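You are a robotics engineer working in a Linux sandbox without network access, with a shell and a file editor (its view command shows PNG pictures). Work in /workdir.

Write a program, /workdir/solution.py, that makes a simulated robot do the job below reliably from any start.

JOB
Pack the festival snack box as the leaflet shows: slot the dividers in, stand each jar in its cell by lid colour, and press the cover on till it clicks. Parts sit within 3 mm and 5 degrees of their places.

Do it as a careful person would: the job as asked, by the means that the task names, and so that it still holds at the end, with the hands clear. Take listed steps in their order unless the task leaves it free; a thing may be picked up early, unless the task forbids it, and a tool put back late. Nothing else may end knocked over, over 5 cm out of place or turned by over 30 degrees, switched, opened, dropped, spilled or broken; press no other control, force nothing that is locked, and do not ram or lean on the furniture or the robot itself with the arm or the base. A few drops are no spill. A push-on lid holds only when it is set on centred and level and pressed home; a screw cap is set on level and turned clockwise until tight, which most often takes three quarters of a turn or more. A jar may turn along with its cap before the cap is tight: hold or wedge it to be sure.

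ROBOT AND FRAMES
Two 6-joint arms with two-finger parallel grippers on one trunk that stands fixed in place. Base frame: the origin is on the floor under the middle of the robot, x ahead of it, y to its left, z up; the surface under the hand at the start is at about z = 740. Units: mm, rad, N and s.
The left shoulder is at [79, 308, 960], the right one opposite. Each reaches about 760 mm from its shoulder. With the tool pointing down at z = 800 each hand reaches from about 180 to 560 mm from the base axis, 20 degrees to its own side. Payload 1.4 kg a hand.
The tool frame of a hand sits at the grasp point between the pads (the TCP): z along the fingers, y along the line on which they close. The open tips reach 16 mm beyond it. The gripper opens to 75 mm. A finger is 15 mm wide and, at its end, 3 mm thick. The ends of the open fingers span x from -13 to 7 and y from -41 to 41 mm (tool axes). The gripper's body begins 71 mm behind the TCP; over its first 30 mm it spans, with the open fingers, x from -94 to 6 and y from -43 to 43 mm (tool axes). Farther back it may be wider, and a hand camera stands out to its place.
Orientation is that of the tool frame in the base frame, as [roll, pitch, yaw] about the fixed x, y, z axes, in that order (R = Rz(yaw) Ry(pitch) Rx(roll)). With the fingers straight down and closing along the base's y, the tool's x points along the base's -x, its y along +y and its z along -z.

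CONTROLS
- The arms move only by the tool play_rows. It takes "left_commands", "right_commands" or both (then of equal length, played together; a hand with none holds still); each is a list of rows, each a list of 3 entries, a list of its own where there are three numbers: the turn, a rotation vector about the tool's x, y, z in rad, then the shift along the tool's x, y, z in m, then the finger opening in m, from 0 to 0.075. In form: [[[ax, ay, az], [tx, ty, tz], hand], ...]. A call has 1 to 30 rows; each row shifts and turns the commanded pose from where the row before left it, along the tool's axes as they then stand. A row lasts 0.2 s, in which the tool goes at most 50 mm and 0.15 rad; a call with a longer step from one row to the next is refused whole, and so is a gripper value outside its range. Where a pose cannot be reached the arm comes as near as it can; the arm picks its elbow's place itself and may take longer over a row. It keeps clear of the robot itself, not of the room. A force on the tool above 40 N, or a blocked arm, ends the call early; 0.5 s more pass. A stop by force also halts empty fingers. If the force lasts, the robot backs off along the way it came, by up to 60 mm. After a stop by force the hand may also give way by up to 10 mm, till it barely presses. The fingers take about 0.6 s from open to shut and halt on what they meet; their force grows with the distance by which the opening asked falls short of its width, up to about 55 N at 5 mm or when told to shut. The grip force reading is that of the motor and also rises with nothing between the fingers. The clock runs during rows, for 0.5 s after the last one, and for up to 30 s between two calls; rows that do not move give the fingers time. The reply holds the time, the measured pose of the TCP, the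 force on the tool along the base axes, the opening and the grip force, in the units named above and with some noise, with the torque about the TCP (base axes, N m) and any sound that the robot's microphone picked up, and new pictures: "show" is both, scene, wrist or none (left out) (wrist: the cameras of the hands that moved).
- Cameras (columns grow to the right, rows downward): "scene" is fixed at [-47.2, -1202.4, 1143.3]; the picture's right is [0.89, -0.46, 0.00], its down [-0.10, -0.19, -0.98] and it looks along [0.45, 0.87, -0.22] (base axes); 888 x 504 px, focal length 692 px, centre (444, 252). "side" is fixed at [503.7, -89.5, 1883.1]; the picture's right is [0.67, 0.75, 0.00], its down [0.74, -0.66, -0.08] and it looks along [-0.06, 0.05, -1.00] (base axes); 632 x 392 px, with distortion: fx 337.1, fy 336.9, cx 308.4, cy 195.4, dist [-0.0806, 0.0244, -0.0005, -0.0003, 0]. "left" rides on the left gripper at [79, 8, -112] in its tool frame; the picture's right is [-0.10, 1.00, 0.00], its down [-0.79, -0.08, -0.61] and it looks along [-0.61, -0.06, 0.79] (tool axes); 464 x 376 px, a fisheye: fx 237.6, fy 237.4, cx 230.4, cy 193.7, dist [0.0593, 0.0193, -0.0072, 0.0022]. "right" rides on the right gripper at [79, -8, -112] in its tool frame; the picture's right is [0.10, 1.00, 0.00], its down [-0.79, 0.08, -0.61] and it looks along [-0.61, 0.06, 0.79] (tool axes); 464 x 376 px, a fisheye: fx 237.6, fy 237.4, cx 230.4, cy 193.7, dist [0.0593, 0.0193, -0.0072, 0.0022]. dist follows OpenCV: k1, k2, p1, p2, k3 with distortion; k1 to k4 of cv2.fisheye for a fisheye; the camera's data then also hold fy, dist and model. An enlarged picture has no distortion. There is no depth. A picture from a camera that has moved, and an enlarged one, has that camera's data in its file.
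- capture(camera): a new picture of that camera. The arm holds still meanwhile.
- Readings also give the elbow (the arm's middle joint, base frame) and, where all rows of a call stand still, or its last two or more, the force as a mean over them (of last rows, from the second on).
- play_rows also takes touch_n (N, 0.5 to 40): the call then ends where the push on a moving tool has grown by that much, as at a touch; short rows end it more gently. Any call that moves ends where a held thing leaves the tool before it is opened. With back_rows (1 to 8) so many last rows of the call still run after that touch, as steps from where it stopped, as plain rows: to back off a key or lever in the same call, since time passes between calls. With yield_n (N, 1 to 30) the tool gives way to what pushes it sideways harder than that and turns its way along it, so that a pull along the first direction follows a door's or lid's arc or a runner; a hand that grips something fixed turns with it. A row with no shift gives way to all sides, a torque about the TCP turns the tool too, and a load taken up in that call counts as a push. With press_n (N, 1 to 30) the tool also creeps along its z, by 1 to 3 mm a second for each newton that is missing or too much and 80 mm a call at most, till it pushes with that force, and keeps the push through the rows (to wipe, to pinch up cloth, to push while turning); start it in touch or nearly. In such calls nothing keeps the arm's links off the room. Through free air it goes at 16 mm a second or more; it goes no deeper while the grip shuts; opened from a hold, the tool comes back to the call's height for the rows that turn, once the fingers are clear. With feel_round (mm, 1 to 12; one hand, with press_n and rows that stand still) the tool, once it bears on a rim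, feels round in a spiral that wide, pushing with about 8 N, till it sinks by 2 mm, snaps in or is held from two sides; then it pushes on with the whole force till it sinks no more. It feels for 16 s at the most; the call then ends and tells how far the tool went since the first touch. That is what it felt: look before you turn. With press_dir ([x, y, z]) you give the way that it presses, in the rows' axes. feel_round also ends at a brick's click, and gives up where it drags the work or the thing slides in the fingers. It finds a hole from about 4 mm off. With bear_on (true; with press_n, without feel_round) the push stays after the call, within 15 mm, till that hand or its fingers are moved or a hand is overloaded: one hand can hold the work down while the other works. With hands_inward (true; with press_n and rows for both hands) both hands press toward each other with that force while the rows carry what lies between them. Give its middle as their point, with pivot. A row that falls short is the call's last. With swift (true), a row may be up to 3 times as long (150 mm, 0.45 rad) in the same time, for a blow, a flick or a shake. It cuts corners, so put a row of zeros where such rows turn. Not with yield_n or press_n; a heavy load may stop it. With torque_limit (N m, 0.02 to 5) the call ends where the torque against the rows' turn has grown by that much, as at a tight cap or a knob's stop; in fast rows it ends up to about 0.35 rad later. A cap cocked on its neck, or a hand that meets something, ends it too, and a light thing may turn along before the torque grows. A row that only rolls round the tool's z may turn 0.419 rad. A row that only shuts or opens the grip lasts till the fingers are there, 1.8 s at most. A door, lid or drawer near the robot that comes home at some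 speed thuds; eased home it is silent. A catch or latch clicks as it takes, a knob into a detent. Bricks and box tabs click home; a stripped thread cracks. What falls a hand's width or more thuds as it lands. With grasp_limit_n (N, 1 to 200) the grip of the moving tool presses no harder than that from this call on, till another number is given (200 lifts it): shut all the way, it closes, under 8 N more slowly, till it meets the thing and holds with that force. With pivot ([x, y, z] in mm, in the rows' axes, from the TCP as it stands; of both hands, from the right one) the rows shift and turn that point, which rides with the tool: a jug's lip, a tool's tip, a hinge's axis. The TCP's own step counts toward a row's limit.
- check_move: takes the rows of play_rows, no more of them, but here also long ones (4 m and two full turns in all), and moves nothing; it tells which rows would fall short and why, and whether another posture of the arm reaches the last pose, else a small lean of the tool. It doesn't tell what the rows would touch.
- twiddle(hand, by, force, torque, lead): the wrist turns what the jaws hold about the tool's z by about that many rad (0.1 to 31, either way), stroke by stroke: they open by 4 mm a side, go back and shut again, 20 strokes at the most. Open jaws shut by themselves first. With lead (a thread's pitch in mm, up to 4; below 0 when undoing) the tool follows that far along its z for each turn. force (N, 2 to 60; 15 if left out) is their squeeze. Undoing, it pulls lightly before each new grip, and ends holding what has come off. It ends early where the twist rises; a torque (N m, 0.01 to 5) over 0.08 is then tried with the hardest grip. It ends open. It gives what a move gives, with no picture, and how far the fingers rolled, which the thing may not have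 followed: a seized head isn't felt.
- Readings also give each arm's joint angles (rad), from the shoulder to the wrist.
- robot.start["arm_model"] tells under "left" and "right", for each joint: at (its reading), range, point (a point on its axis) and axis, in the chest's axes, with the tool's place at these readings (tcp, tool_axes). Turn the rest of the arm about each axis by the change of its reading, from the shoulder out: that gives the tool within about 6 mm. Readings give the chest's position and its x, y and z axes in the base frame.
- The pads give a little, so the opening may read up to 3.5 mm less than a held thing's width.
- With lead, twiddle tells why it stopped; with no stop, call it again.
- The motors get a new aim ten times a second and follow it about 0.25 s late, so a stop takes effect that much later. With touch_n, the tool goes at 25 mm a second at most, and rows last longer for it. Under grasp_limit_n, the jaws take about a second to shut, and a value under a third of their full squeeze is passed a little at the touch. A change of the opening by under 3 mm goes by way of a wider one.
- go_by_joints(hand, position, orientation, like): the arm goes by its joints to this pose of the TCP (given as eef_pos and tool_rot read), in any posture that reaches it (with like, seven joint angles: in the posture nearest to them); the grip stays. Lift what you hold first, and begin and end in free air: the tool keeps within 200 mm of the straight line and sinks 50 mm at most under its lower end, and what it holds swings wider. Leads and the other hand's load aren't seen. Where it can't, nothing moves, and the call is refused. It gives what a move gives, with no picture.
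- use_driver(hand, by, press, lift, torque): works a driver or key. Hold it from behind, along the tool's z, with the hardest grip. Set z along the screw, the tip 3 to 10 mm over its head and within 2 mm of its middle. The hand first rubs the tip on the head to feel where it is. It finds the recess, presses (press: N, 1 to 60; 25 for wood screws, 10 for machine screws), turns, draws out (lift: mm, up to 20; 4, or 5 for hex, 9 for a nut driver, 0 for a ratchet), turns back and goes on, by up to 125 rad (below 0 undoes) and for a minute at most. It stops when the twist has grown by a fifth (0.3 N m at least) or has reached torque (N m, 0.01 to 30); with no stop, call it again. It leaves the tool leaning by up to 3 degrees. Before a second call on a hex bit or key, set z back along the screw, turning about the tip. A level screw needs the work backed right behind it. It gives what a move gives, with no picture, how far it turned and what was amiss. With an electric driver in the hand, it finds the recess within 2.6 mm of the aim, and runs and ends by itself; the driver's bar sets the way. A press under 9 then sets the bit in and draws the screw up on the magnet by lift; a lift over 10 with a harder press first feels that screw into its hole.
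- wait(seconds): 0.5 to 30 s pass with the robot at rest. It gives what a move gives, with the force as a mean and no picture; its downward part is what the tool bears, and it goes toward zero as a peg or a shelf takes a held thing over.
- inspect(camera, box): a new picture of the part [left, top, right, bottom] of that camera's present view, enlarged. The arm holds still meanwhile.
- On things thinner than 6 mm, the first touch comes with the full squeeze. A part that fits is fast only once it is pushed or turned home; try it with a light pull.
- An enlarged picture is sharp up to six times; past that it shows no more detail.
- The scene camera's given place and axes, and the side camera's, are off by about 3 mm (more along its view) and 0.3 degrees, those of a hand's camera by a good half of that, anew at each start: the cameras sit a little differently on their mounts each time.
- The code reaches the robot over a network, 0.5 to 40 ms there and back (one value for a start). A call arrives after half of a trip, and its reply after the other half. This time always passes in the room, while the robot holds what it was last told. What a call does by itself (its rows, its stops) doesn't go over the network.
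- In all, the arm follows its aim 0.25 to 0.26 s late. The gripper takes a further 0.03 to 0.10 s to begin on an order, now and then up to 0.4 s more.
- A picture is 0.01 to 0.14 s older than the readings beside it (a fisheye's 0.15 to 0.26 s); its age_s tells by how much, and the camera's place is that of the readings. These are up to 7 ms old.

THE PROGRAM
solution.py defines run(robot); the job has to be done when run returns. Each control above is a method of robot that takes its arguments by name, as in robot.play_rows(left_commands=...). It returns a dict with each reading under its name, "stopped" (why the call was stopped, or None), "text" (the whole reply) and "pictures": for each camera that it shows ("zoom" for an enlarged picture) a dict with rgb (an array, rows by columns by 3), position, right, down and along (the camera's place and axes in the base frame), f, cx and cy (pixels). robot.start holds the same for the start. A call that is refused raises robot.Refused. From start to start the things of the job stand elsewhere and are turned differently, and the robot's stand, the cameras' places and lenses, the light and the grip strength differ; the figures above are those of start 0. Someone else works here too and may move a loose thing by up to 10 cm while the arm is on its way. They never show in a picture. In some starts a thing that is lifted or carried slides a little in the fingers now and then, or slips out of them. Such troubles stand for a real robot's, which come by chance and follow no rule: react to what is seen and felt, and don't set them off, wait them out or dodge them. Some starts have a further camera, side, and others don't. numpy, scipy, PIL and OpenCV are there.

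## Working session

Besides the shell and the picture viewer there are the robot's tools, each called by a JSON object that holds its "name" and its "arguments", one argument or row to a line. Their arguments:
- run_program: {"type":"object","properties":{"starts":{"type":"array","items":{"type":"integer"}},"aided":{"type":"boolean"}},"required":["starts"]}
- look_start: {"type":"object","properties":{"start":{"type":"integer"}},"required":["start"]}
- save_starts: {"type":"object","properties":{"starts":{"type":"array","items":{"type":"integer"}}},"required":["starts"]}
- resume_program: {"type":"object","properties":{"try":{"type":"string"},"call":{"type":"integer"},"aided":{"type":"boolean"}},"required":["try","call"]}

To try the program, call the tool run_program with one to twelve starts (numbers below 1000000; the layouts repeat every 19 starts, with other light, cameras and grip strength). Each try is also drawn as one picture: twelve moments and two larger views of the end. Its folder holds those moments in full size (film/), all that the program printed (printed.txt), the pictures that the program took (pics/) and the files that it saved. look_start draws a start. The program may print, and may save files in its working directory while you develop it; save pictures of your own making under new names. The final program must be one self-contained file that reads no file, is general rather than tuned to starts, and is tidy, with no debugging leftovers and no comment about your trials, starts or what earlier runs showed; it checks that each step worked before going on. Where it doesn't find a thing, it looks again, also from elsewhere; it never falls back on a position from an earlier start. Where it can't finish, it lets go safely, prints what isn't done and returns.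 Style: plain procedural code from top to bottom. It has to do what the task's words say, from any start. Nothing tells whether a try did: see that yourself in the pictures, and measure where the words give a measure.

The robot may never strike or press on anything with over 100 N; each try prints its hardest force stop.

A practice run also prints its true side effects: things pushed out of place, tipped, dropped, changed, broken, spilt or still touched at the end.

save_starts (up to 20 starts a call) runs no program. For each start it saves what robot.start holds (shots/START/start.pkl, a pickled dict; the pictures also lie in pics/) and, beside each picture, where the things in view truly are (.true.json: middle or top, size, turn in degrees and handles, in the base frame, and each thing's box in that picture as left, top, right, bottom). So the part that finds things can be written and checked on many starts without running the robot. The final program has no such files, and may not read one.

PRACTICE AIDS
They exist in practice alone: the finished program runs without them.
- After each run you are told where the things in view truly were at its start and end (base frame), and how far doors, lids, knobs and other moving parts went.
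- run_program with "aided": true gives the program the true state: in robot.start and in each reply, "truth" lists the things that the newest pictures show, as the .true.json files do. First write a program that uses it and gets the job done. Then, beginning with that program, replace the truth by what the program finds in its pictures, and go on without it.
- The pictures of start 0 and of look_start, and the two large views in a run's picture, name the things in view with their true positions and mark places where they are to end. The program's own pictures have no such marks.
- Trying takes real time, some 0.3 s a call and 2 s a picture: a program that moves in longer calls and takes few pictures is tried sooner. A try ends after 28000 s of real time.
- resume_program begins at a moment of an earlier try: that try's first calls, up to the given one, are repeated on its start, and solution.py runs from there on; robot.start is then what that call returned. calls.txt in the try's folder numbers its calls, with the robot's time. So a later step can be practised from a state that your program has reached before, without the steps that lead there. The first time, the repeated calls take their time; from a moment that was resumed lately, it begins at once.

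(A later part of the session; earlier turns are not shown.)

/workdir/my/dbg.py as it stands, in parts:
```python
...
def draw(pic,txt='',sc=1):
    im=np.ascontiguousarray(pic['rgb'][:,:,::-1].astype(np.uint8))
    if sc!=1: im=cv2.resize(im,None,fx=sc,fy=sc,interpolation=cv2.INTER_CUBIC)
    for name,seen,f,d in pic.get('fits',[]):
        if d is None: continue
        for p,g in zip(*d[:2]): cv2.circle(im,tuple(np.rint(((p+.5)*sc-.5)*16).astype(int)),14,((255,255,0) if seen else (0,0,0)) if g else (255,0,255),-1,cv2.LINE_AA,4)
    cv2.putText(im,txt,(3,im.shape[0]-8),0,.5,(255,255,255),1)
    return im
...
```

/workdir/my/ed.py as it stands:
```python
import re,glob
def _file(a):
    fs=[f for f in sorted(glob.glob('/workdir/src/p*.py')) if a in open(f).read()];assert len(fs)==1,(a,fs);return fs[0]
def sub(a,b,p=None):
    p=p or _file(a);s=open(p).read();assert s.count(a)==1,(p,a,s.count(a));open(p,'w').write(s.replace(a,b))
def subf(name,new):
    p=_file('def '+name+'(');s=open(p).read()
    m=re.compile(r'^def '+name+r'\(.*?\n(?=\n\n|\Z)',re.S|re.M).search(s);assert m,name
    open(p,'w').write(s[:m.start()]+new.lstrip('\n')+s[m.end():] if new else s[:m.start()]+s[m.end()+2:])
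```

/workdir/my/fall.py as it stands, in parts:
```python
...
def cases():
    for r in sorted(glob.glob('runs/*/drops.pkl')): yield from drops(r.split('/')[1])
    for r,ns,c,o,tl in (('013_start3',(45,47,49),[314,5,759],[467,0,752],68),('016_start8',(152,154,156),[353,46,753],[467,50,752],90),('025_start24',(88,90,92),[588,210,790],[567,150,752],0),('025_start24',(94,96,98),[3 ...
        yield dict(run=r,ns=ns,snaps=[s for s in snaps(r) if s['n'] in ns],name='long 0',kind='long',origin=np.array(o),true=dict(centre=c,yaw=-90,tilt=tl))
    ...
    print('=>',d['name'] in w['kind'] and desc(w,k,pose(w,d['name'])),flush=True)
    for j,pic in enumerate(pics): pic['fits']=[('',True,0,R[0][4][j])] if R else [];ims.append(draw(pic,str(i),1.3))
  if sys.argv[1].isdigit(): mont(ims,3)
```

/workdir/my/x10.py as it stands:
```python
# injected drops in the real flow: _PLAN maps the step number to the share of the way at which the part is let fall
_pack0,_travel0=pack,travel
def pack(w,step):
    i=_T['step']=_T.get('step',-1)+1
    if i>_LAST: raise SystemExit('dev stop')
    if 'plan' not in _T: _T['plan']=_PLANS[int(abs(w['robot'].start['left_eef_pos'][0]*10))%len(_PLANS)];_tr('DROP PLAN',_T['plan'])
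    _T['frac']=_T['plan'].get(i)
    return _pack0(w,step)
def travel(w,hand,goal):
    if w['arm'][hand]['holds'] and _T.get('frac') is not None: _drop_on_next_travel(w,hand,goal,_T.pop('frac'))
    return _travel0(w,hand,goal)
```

```bash
cd /workdir; for s in 19 22 31 24; do echo "--- $s"; grep -E "== TAKE|PUT|TAKE ->|FORGET|FAILED|STOP|HEARD|END|PLAN|FALLEN|eased|CRASH" runs/026_start$s/trace.txt | sed 's/np.float64//g; s/array//g; s/  */ /g' | cut -c1-200; done
```

```text
--- 19
31 DROP PLAN {1: 0.45, 4: 0.25}
31 == TAKE long 1 left [425. 21. 779.] cost 9.7 lean 0 0.12 tilt 40 heading -90 t 97.2
38 STOP stopped in row 11 (left hand): the held thing left the tool; the commanded pose is now the measured one
40 FORGET long 1 [426.2 -4.6 752. ]
48 FALLEN long 1 [-126.5 -2.3 1.3][-60.3 60.4 -74.6] [(0.98, 217, [-127.0, -2.0, 1.0]), (0.98, 204, [-127.0, -2.0, 2.0])] 31
48 == TAKE long 0 right [386. -83. 779.] cost 10.4 lean 0 0.09 tilt 34 heading 90 t 141.2
66 eased [1.6 6.1] J3 -45
70 PUT long 0 True off ((0.6), ([-0.3, 0. , -0.8]))
70 PLAN ['long 1'] None 2.7
77 FORGET long 1 [434.3 -7.6 752. ]
85 FALLEN long 1 [-126. -57.4 1.5][-69.9 68.3 -68.3] [(1.0, 197, [-126.0, -57.0, -1.0]), (1.0, 190, [-126.0, -57.0, 0.0])] 45
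85 PLAN ['long 1'] None 2.2
92 FORGET long 1 [434.9 -62.5 752. ]
100 FALLEN long 1 [-106.5 5. -1.1][20. 21.7 87.8] [(0.67, 284, [-106.0, 5.0, -1.0]), (0.52, 261, [-91.0, 18.0, -9.0])] 46
100 PLAN ['long 1'] None 2.6
106 FORGET long 1 [454.7 -0.2 752. ]
112 FALLEN long 1 False [(0.54, 73, [110.0, 43.0, 4.0]), (0.26, 108, [148.0, 71.0, 5.0])] 35
118 FALLEN long 1 False [(0.66, 286, [-90.0, -6.0, -8.0]), (0.74, 155, [-78.0, -6.0, -7.0])] 30
124 FALLEN long 1 False [(0.6, 197, [140.0, 52.0, -12.0]), (0.53, 200, [90.0, -8.0, 34.0])] 29
130 FALLEN long 1 False [(0.75, 149, [26.0, -10.0, 8.0]), (0.62, 153, [25.0, -10.0, 8.0])] 34
137 FALLEN long 1 False [(0.64, 134, [-99.0, 413.0, 2.0]), (0.5, 128, [-99.0, 414.0, -9.0])] 38
144 FALLEN long 1 False [(0.19, 111, [87.0, -34.0, 16.0]), (0.17, 147, [24.0, -24.0, 11.0])] 34
151 FALLEN long 1 False [(0.44, 150, [99.0, 234.0, 13.0]), (0.36, 238, [95.0, 231.0, 9.0])] 29
158 FALLEN long 1 False [(0.37, 120, [102.0, -117.0, 54.0]), (0.39, 86, [120.0, -136.0, 61.0])] 30
164 FALLEN long 1 False [(0.84, 134, [27.0, -11.0, 8.0]), (0.66, 130, [26.0, -13.0, 9.0])] 30
171 FALLEN long 1 False [(0.52, 87, [-85.0, 324.0, 3.0]), (0.45, 129, [-113.0, 324.0, 1.0])] 31
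178 FALLEN long 1 False [(0.23, 138, [-75.0, -438.0, -3.0]), (0.23, 93, [-73.0, -438.0, -2.0])] 29
178 PLAN [] None 0.0
178 PACK FAILED
179 END real 949 cpu 501
--- 22
32 DROP PLAN {1: 0.45, 4: 0.25}
32 == TAKE long 0 right [290. -24. 780.] cost 0.8 lean 0 0 tilt 17 heading 89 t 100.4
48 eased [2.4 7.9] J3 -32
54 PUT long 0 True off ((0.3), ([-0.1, -0.2, -0.3]))
54 == TAKE long 1 right [328. -23. 780.] cost 0.3 lean 0 0 tilt 0 heading 89 t 155.6
61 STOP dev drop
63 FORGET long 1 [327.9 -2.8 752. ]
69 FALLEN long 1 [-132.6 5.4 8.9][-0.1 0.1 90. ] [(0.93, 443, [-133.0, 5.0, 9.0]), (0.93, 443, [-133.0, 5.0, 9.0])] 33
69 == TAKE long 1 right [332. -18. 789.] cost 0.3 lean 0 0 tilt 0 heading 89 t 189.1
86 eased [2.9 3.1] J3 -31
92 PUT long 1 True off ((0.2), ([-0. , -0.1, -0.3]))
92 == TAKE short 2 left [355. 280. 780.] cost 1.3 lean 0 0 tilt 23 heading -91 t 271.6
110 eased [0.4 4.7] J3 -37
116 PUT short 2 True off ((0.3), ([-0.2, 0.2, -0.2]))
116 == TAKE short 4 left [285. 280. 780.] cost 0.6 lean 0 0 tilt 11 heading -91 t 332.1
129 eased [2.4 5.3] J3 -35
135 PUT short 4 True off ((0.2), ([-0.2, 0.1, 0.1]))
135 == TAKE short 3 left [320. 278. 780.] cost 0.3 lean 0 0 tilt 6 heading -91 t 381.7
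143 STOP dev drop
143 HEARD thud
145 FORGET short 3 [320.3 278.3 752. ]
151 FALLEN short 3 [-127. 267.8 0. ][ -0. 0. -83.3] [(0.74, 333, [-127.0, 268.0, -0.0]), (0.74, 333, [-127.0, 268.0, -0.0])] 18
151 == TAKE short 3 left [343. 265. 780.] cost 0.2 lean 0 0 tilt 6 heading -84 t 419.6
162 eased [2.3 3.8] J3 -31
168 PUT short 3 True off ((0.2), ([-0.2, -0. , -0.2]))
168 END real 404 cpu 95
--- 31
32 DROP PLAN {1: 0.45, 4: 0.25}
32 == TAKE long 0 left [339. 75. 780.] cost 1.8 lean 0 0 tilt 23 heading -90 t 100.9
46 eased [0.8 6.3] J3 -42
52 PUT long 0 True off ((0.7), ([-0.5, 0.3, -0.1]))
52 == TAKE long 1 left [376. 71. 780.] cost 0.4 lean 0 0 tilt 6 heading -90 t 147.2
59 STOP dev drop
59 HEARD thud
61 FORGET long 1 [376. 50.7 752. ]
67 FALLEN long 1 [-127.6 -5. 1.5][-69.5 69. -69. ] [(0.95, 197, [-128.0, -5.0, 0.0]), (0.95, 192, [-128.0, -5.0, 1.0])] 33
67 PLAN ['long 1'] None 3.4
72 FORGET long 1 [384.7 46. 752. ]
78 FALLEN long 1 [40.5 1.6 12. ][-24.9 -26.2 87.8] [(0.94, 231, [41.0, 2.0, 12.0]), (0.99, 172, [-127.0, -62.0, 2.0])] 48
78 == TAKE long 1 left [537. 71. 788.] cost 4.9 lean 0 0 tilt -1 heading -90 t 243.1
85 TAKE -> False
85 PUT long 1 False off (inf, ([70.9, 2.6, 6. ]))
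85 == TAKE long 1 left [539. 72. 787.] cost 6.7 lean 0 0 tilt -1 heading -90 t 286.2
93 TAKE -> False
93 FORGET long 1 [554.8 53.9 752. ]
93 PUT long 1 False off False
99 FALLEN long 1 [-128.3 -62. 1.5][-70. 68.1 -68.1] [(0.99, 166, [-128.0, -62.0, 1.0]), (0.99, 165, [-128.0, -62.0, 1.0])] 44
99 PLAN ['long 1'] None 4.3
99 PACK FAILED
100 END real 352 cpu 143
--- 24
37 DROP PLAN {1: 0.45, 4: 0.25}
37 == TAKE long 1 left [392. 180. 780.] cost 5.6 lean 0 0.06 tilt 29 heading -88 t 127.7
66 eased [1.1 4.1] J3 -40
70 PUT long 1 True off ((0.2), ([ 0. , -0.2, 0. ]))
70 == TAKE long 0 left [429. 177. 780.] cost 0.6 lean 0 0 tilt 6 heading -88 t 207.6
77 STOP dev drop
77 HEARD thud
79 FORGET long 0 [429.7 156.2 752. ]
85 FALLEN long 0 False [(0.9, 139, [-127.0, -1.0, -0.0]), (0.9, 138, [-127.0, -1.0, 1.0])] 33
91 FALLEN long 0 False [(0.81, 200, [-79.0, 6.0, -6.0]), (0.9, 132, [-127.0, -1.0, 1.0])] 45
97 FALLEN long 0 [-127.5 -0.9 1.5][-69.3 69.3 -69.3] [(0.97, 283, [-127.0, -1.0, 0.0]), (0.97, 236, [-127.0, -1.0, 1.0])] 52
97 PLAN ['long 0'] None 3.2
102 FORGET long 0 [439.1 155.7 752. ]
108 FALLEN long 0 False [(0.89, 213, [-124.0, -61.0, -7.0]), (0.97, 120, [-126.0, -61.0, 1.0])] 35
114 FALLEN long 0 [-106.4 -2.9 1.1][-22.5 22.1 -87. ] [(0.98, 121, [-127.0, -61.0, -0.0]), (0.97, 120, [-127.0, -61.0, 1.0])] 30
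114 PLAN ['long 0'] None 2.3
119 FORGET long 0 [460.3 154.5 752. ]
125 FALLEN long 0 [-126.6 -60.9 1.5][-70.1 68. -68. ] [(0.93, 243, [-125.0, -61.0, -6.0]), (0.99, 168, [-127.0, -61.0, 1.0])] 30
125 PLAN ['long 0'] None 1.9
130 FORGET long 0 [442.2 95.8 752. ]
136 FALLEN long 0 False [(0.74, 149, [-78.0, 6.0, -6.0]), (0.49, 277, [-106.0, 6.0, -3.0])] 33
142 FALLEN long 0 [-106.1 4.8 -0.8][-27.7 25.4 -87.2] [(0.83, 221, [-78.0, 6.0, -5.0]), (0.69, 204, [-106.0, 5.0, -1.0])] 39
142 PLAN ['long 0'] None 2.2
142 PACK FAILED
143 END real 647 cpu 319
```

```bash
cd /workdir; python3 - <<'EOF'
exec(open('/workdir/my/ed.py').read())
sub("[567,150,752],0)):","[567,150,752],0),('026_start19',(96,98,100),[455,-60,753],[567,0,752],90),('026_start31',(74,76,78),[404,-11,753],[517,50,752],90),('026_start24',(81,83,85),[455,150,753],[567,150,752],90),('026_start24',(110,112,114),[455,89,753],[567,150,752],90),('026_start24',(138,140,142),[455,28,753],[567,150,752],90)):",'/workdir/my/fall.py')
sub("draw(pic,str(i),1.3)","draw(pic,str(i),1.1)",'/workdir/my/fall.py')
EOF
python3 my/fall.py 48 49 50 51 | sed 's/\. / /g; s/  */ /g'; sed -n '/^85 PLAN/,/^93/p' runs/026_start19/trace.txt | cut -c1-150
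```

```text
48 start19 long TRUE [-112 -60 1] y-90 t90 37 s | 2.75 0.67/284 a29/65 [-100 5 11.] y89 t27 | 0.99 0.33/80 a12/28 [ 48 -10 22.] y90 t29 | 0.72 0.22/120 a9/62 [-197 -92 50.] y-90 t88 => [-100 5 11.] y89 t27
49 start31 long TRUE [-113 -61 1] y-90 t90 34 s | 3.58 0.99/172 a39/41 [-113 -61 2.] y-89 t89 | 3.06 0.87/153 a30/45 [-113 -61 3.] y-89 t90 | 1.75 0.60/72 a6/10 [33 -1 14.] y90 t3 => [-113 -61 2.] y-89 t90
50 start24 long TRUE [-112 0 1] y-90 t90 30 s | 3.09 0.90/139 a51/57 [-113 -1 1.] y-88 t87 | 2.46 0.57/358 a26/69 [-100 -3 14.] y-88 t20 | 2.08 0.61/133 a10/19 [32 25 21.] y-88 t20 => False
51 start24 long TRUE [-112 -61 1] y-90 t90 32 s | 3.24 0.98/121 a43/46 [-113 -61 1.] y-86 t86 | 2.72 0.70/224 a37/79 [-100 -3 13.] y-87 t28 | 1.99 0.62/106 a7/16 [27 -0 21.] y-89 t4 => [-100 -3 13.] y-87 t28
85 PLAN ['long 1'] None 2.2
86 move r 22 [ 190. -500.  980.] err [-0.6  0.8 -0.7] [ 0.3  0.1 -0.2] F [ 1. -2. -0.] w 75.0
88 move l 38 [442.  75. 819.] err [-0.6 -3.9  0. ] [-0.5 -0.1 -0.4] F [0. 0. 1.] w 2.7
89 move l 13 [442.  75. 764.] err [-0.1 -0.3  1.8] [-0.3  0.  -0.1] F [ 0. -2.  5.] w 2.7
91 move l 31 [444.  -2. 764.] err [2.6 4.9 2.8] [ 1.2 -0.9  0.3] F [-2.  4.  2.] w 2.7
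92 move l 8 [444.   6. 819.] err [ 1.   0.  -0.5] [ 0.  -0.2 -0.1] F [-0. -2. -1.] w 2.7
92 FORGET long 1 [434.9 -62.5 752. ]
94 move l 37 [190. 500. 980.] err [-2.9  1.4  2. ] [1.4 1.1 0.1] F [2. 1. 1.] w 2.7
95 move r 20 [421. -61. 916.] err [-2.9  3.4  0.3] [0.9 0.4 0.1] F [-3. -4. -2.] w 75.0
96 discover [] rejected [] 0.0
96 look r box:0.73/286 green14:0.97/36/z4 long0:0.71/109 | at [28.7  0.1 17.8] tilt[-0.2  1.1] E[ 0.7  1.1 -0.2]
97 move r 11 [ 409. -116.  906.] err [ 0.1  1.9 -2. ] [0.  0.2 0.1] F [3. 1. 1.] w 75.0
98 discover [] rejected [] 0.0
98 look r box:0.66/221 green14:0.92/36/z3 long0:0.81/90 short4!:0.43/28 short2!:0.36/74 | at [28.7  0.1 17.8] tilt[-0.2  1.2] E[ 0.7  1.1 -0.2]
99 move r 19 [378. -46. 906.] err [-3.   0.6  1. ] [-0.1  0.   0.1] F [-3. -2. -2.] w 75.0
100 discover [] rejected [] 0.0
100 look r box:0.84/305 long0:0.70/44 | at [28.7  0.1 17.9] tilt[-0.2  1.2] E[ 0.7  1.1 -0.1]
100 FALLEN long 1 [-106.5    5.    -1.1][20.  21.7 87.8] [(0.67, 284, [-106.0, 5.0, -1.0]), (0.52, 261, [-91.0, 18.0, -9.0])] 46
100 PLAN ['long 1'] None 2.6
102 move r 29 [ 458. -138.  819.] err [-0.7  1.4 -2.6] [ 0.4 -0.   0.1] F [-1. -1.  1.] w 1.6
103 move r 12 [ 458. -138.  764.] err [-0.2  0.2  5.1] [ 0.1 -0.   0.1] F [-0.  2.  6.] w 1.6
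105 move r 31 [459. -61. 764.] err [ -0.6 -11.    6.2] [-2.7  0.3 -0.2] F [-4. -5.  2.] w 1.6
106 move r 7 [459. -69. 819.] err [ 0.9  1.8 -0.9] [ 0.2 -0.  -0. ] F [ 2.  1. -1.] w 1.6
106 FORGET long 1 [454.7  -0.2 752. ]
107 move r 19 [421. -15. 913.] err [ 2.6  0.3 -2.5] [-0.1 -0.   0. ] F [4. 2. 0.] w 75.0
108 discover [] rejected [] 0.0
108 look r box:0.70/341 long0:0.81/126 | at [28.7  0.1 17.9] tilt[-0.2  1.3] E[ 0.7  1.1 -0.1]
109 move r 11 [433. -56. 906.] err [ 1.8  0.4 -1.9] [ 0.1  0.2 -0.4] F [ 4.  2. -0.] w 75.0
110 discover [] rejected [] 0.0
110 look r box:0.67/230 long0:0.97/139 short2!:0.21/68 | at [28.7  0.1 18. ] tilt[-0.2  1.2] E[ 0.7  1.1 -0. ]
111 move r 19 [396.  12. 906.] err [ 1.6 -2.3  0.9] [0.1 0.3 0. ] F [-1. -4. -2.] w 75.0
112 discover [] rejected [] 0.0
112 look r box:0.81/261 long0:0.53/60 | at [28.7  0.2 18. ] tilt[-0.2  1.2] E[0.7 1.2 0. ]
112 FALLEN long 1 False [(0.54, 73, [110.0, 43.0, 4.0]), (0.26, 108, [148.0, 71.0, 5.0])] 35
113 move r 12 [381. -10. 916.] err [-0.8 -1.2  0.7] [ 0.1  0.3 -0.3] F [-5. -3. -2.] w 75.0
114 discover [] rejected [] 0.0
114 look r box:0.77/281 long0:0.79/82 | at [28.8  0.2 18. ] tilt[-0.2  1.2] E[0.8 1.2 0. ]
115 move r 11 [383. -61. 906.] err [ 0.5  1.3 -1.5] [-0.  -0.  -0.3] F [4. 2. 0.] w 75.0
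116 discover [] rejected [] 0.0
116 look r box:0.65/154 long0:0.93/120 short3!:0.17/83 | at [28.8  0.2 18. ] tilt[-0.2  1.2] E[0.8 1.2 0. ]
117 move r 19 [342.   4. 906.] err [ 0.7 -0.3  0.2] [0.3 0.4 0. ] F [-1. -3. -0.] w 75.0
118 discover [] rejected [] 0.0
118 look r box:0.85/200 long0:0.47/57 | at [28.7  0.2 18.1] tilt[-0.2  1.2] E[0.7 1.2 0.1]
118 FALLEN long 1 False [(0.66, 286, [-90.0, -6.0, -8.0]), (0.74, 155, [-78.0, -6.0, -7.0])] 30
119 move r 8 [499. -32. 903.] err [ 3.1 -3.3  0.7] [ 0.2 -0.  -0.6] F [-4. -2. -1.] w 75.0
120 discover [] rejected [] 0.0
120 look r box:0.78/393 long0:0.95/172 | at [28.7  0.2 18.1] tilt[-0.2  1.2] E[0.7 1.2 0.1]
121 move r 11 [528. -73. 899.] err [0.2 0.5 1. ] [ 0.2 -0.1 -0.3] F [-2.  0.  2.] w 75.0
122 discover [] rejected [] 0.0
122 look r box:0.73/335 long0:0.98/167 | at [28.7  0.2 18.1] tilt[-0.2  1.1] E[0.7 1.2 0.1]
123 move r 22 [482.  17. 895.] err [ -2.6  -2.5 -17.4] [-1.   1.6  0. ] F [-2. -2. -1.] w 75.0
124 discover [] rejected [] 0.0
124 look r box:0.80/397 long0:0.90/152 | at [28.7  0.2 18.1] tilt[-0.2  1.1] E[0.7 1.2 0.1]
124 FALLEN long 1 False [(0.6, 197, [140.0, 52.0, -12.0]), (0.53, 200, [90.0, -8.0, 34.0])] 29
125 move r 14 [ 458. -228.  916.] err [-1.  -1.  -2.5] [ 0.1  0.5 -0.5] F [4. 2. 1.] w 75.0
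126 discover [] rejected [] 0.0
126 look r box:0.87/123 long0:0.86/49 | at [28.8  0.2 18.1] tilt[-0.2  1.1] E[0.8 1.2 0.1]
127 move r 11 [ 424. -274.  906.] err [-1.2 -1.  -1.6] [-0.   0.1 -0.1] F [ 3.  1. -1.] w 75.0
128 discover [] rejected [] 0.0
128 look r box:0.81/223 long0:0.96/51 short4!:0.24/17 | at [28.8  0.2 18.1] tilt[-0.2  1.1] E[0.8 1.2 0.1]
129 move r 19 [ 424. -197.  906.] err [-1.5 -1.4 -0.5] [-0.2  0.4  0. ] F [-3. -2. -1.] w 75.0
130 discover [] rejected [] 0.0
130 look r box:0.66/154 long0:0.63/79 | at [28.8  0.2 18.1] tilt[-0.2  1.2] E[0.8 1.2 0.1]
130 FALLEN long 1 False [(0.75, 149, [26.0, -10.0, 8.0]), (0.62, 153, [25.0, -10.0, 8.0])] 34
131 move r 16 [ 190. -500.  980.] err [-0.9  2.2 -1.1] [ 0.1  0.5 -0. ] F [ 2. -1.  1.] w 75.0
132 move l 15 [411. 258. 915.] err [ 0.5 -2.2  0.2] [ 0.1 -0.1 -0.1] F [-2.  0. -1.] w 75.0
133 discover [] rejected [] 0.0
133 look l box:0.90/77 long0:1.00/22 | at [28.8  0.2 18.1] tilt[-0.2  1.2] E[0.8 1.2 0.1]
134 move l 11 [379. 225. 904.] err [-1.1 -2.9 -0.2] [ 0.3  0.2 -0.1] F [2. 0. 1.] w 75.0
135 discover [] rejected [] 0.0
135 look l box:0.80/102 long0:0.65/23 | at [28.8  0.2 18.1] tilt[-0.2  1.2] E[0.8 1.2 0.1]
136 move l 19 [376. 301. 904.] err [0.7 1.5 1.1] [ 0.3 -0.2 -0.1] F [ 2. -0.  2.] w 75.0
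137 discover [] rejected [] 0.0
137 look l box:0.84/213 long0!:0.27/50 | at [28.8  0.2 18.1] tilt[-0.2  1.2] E[0.8 1.2 0.1]
137 FALLEN long 1 False [(0.64, 134, [-99.0, 413.0, 2.0]), (0.5, 128, [-99.0, 414.0, -9.0])] 38
138 move l 22 [190. 500. 980.] err [-1.6 -0.1  1.6] [0.2 0.2 0.3] F [ 1.  0. -1.] w 75.0
139 move r 19 [ 563. -217.  903.] err [-0.5  4.6  0.1] [0.7 0.1 0.3] F [-5. -2. -0.] w 75.0
140 discover [] rejected [] 0.0
140 look r box:0.60/205 blue16:0.96/28/z4 long0:0.97/74/z6 | at [28.6  0.1 18.2] tilt[-0.2  1.3] E[0.6 1.1 0.2]
141 move r 11 [ 574. -266.  899.] err [ 0.2 -1.4 -0.5] [ 0.2  0.2 -0.4] F [-4.  1. -1.] w 75.0
142 discover [] rejected [] 0.0
142 look r box:0.87/220 cover17!:0.21/138 | at [28.6  0.1 18.2] tilt[-0.2  1.3] E[0.6 1.1 0.2]
143 move r 22 [ 565. -166.  895.] err [-0.2 -1.8 -6.9] [-0.1  0.6  0.1] F [2. 1. 0.] w 75.0
144 discover [] rejected [] 0.0
144 look r box:0.81/138 long0:0.92/66 | at [28.6  0.2 18.2] tilt[-0.2  1.2] E[0.6 1.2 0.2]
144 FALLEN long 1 False [(0.19, 111, [87.0, -34.0, 16.0]), (0.17, 147, [24.0, -24.0, 11.0])] 34
145 move r 24 [ 190. -500.  980.] err [-0.9  1.4 -1.6] [ 0.1  0.5 -0.2] F [ 2. -1.  1.] w 75.0
146 move l 18 [527. 258. 911.] err [ 2.8 -2.9 -0.8] [-0.4 -0.8  0.1] F [-5.  1. -1.] w 75.0
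147 discover [] rejected [] 0.0
147 look l box:0.70/159 long0:0.97/95 | at [28.6  0.2 18.2] tilt[-0.2  1.2] E[0.6 1.2 0.2]
148 move l 11 [520. 223. 904.] err [-1.7 -2.5 -2.1] [-0.1  0.5 -0.4] F [ 4. -0.  0.] w 75.0
149 discover [] rejected [] 0.0
149 look l box:0.90/69 long0:0.97/30 | at [28.6  0.2 18.2] tilt[-0.2  1.1] E[0.6 1.2 0.2]
150 move l 19 [515. 299. 904.] err [-1.4  0.5 -2.3] [ 0.5  0.4 -0.2] F [ 4. -1.  1.] w 75.0
151 discover [] rejected [] 0.0
151 look l box:0.81/187 long0:1.00/12 | at [28.6  0.2 18.1] tilt[-0.2  1.1] E[0.6 1.2 0.1]
151 FALLEN long 1 False [(0.44, 150, [99.0, 234.0, 13.0]), (0.36, 238, [95.0, 231.0, 9.0])] 29
152 move l 22 [190. 500. 980.] err [-2.4 -0.4  1.5] [0.  0.2 0.3] F [0. 2. 1.] w 75.0
153 move r 14 [ 460. -365.  916.] err [7.3 0.4 1. ] [ 0.3 -1.3  0. ] F [-3.  0. -1.] w 75.0
154 discover [] rejected [] 0.0
154 look r box:0.77/35 | at [28.6  0.2 18.1] tilt[-0.2  1.1] E[0.6 1.2 0.1]
155 move r 11 [ 413. -397.  906.] err [-0.2 -1.7 -2.9] [ 0.3  0.3 -0.1] F [2. 0. 0.] w 75.0
156 discover [] rejected [] 0.0
156 look r box:0.80/93 | at [28.6  0.2 18.1] tilt[-0.2  1.1] E[0.6 1.2 0.1]
157 move r 19 [ 438. -324.  906.] err [-1.  -1.7  0.3] [-0.1  0.4  0.2] F [-2. -0.  0.] w 75.0
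158 discover [] rejected [] 0.0
158 look r  | at [28.6  0.2 18.1] tilt[-0.2  1.1] E[0.6 1.2 0.1]
158 FALLEN long 1 False [(0.37, 120, [102.0, -117.0, 54.0]), (0.39, 86, [120.0, -136.0, 61.0])] 30
159 move r 12 [ 571. -342.  906.] err [ 0.1 -0.6 -0.2] [ 0.  -0.1  0.2] F [-2.  0. -0.] w 75.0
160 discover [] rejected [] 0.0
160 look r box:0.76/17 | at [28.6  0.2 18.1] tilt[-0.2  1.1] E[0.6 1.2 0.1]
161 move r 11 [ 569. -387.  903.] err [ 2.4 -0.2  0.8] [-0.2 -0.5  0. ] F [-3.  1. -0.] w 75.0
162 discover [] rejected [] 0.0
162 look r box:0.76/112 long0:0.91/140 cover17!:0.19/117 | at [28.6  0.2 18.2] tilt[-0.2  1.1] E[0.6 1.2 0.2]
163 move r 19 [ 584. -297.  899.] err [-0.3  0.2 -6.4] [-0.1  0.4  0. ] F [-4. -0. -1.] w 75.0
164 discover [] rejected [] 0.0
164 look r  | at [28.6  0.2 18.2] tilt[-0.2  1.1] E[0.6 1.2 0.2]
164 FALLEN long 1 False [(0.84, 134, [27.0, -11.0, 8.0]), (0.66, 130, [26.0, -13.0, 9.0])] 30
165 move r 19 [ 190. -500.  980.] err [-0.3  1.2  0.2] [0.3 0.3 0. ] F [ 2. -1.  1.] w 75.0
166 move l 14 [487. 411. 914.] err [ 0.2 -3.3 -0.5] [-0.1  0.3 -0.1] F [-6. -1. -1.] w 75.0
167 discover [] rejected [] 0.0
167 look l  | at [28.6  0.2 18.2] tilt[-0.2  1.1] E[0.6 1.2 0.2]
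168 move l 11 [477. 371. 904.] err [ 1.4 -0.6 -0.1] [ 0.1 -0.  -0.2] F [4. 1. 1.] w 75.0
169 discover [] rejected [] 0.0
169 look l  | at [28.6  0.2 18.2] tilt[-0.2  1.1] E[0.6 1.2 0.2]
170 move l 19 [447. 441. 904.] err [0.2 1.6 0.4] [0.5 0.2 0.3] F [3. 0. 0.] w 75.0
171 discover [] rejected [] 0.0
171 look l box:0.82/73 long0:0.87/46 | at [28.6  0.2 18.2] tilt[-0.2  1.1] E[0.6 1.2 0.2]
171 FALLEN long 1 False [(0.52, 87, [-85.0, 324.0, 3.0]), (0.45, 129, [-113.0, 324.0, 1.0])] 31
172 move l 18 [190. 500. 980.] err [-2.8 -0.9  1.7] [0.3 0.  0.1] F [2. 2. 1.] w 75.0
173 move r 14 [ 514. -478.  909.] err [ 5.9 -1.5 -0.4] [ 0.2 -0.8  0.2] F [-2.  0.  0.] w 75.0
174 discover [] rejected [] 0.0
174 look r  | at [28.6  0.2 18.2] tilt[-0.2  1.1] E[0.6 1.2 0.2]
175 move r 11 [ 499. -515.  906.] err [-2.7  1.7 -5.2] [0.4 1.3 0. ] F [ 4. -3.  1.] w 75.0
176 discover [] rejected [] 0.0
176 look r box:0.79/73 | at [28.6  0.2 18.2] tilt[-0.2  1.1] E[0.6 1.2 0.2]
177 move r 19 [ 539. -449.  906.] err [-0.1 -1.3  1.5] [-0.1  0.4  0.3] F [-5.  1. -2.] w 75.0
178 discover [] rejected [] 0.0
178 look r  | at [28.6  0.2 18.2] tilt[-0.2  1.1] E[0.6 1.2 0.2]
178 FALLEN long 1 False [(0.23, 138, [-75.0, -438.0, -3.0]), (0.23, 93, [-73.0, -438.0, -2.0])] 29
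178 PLAN [] None 0.0
178 PACK FAILED
179 move r 15 [ 190. -500.  980.] err [-1.9  1.2  0.2] [ 0.3  0.4 -0.2] F [ 2. -2.  1.] w 75.0
179 END real 949 cpu 501
```

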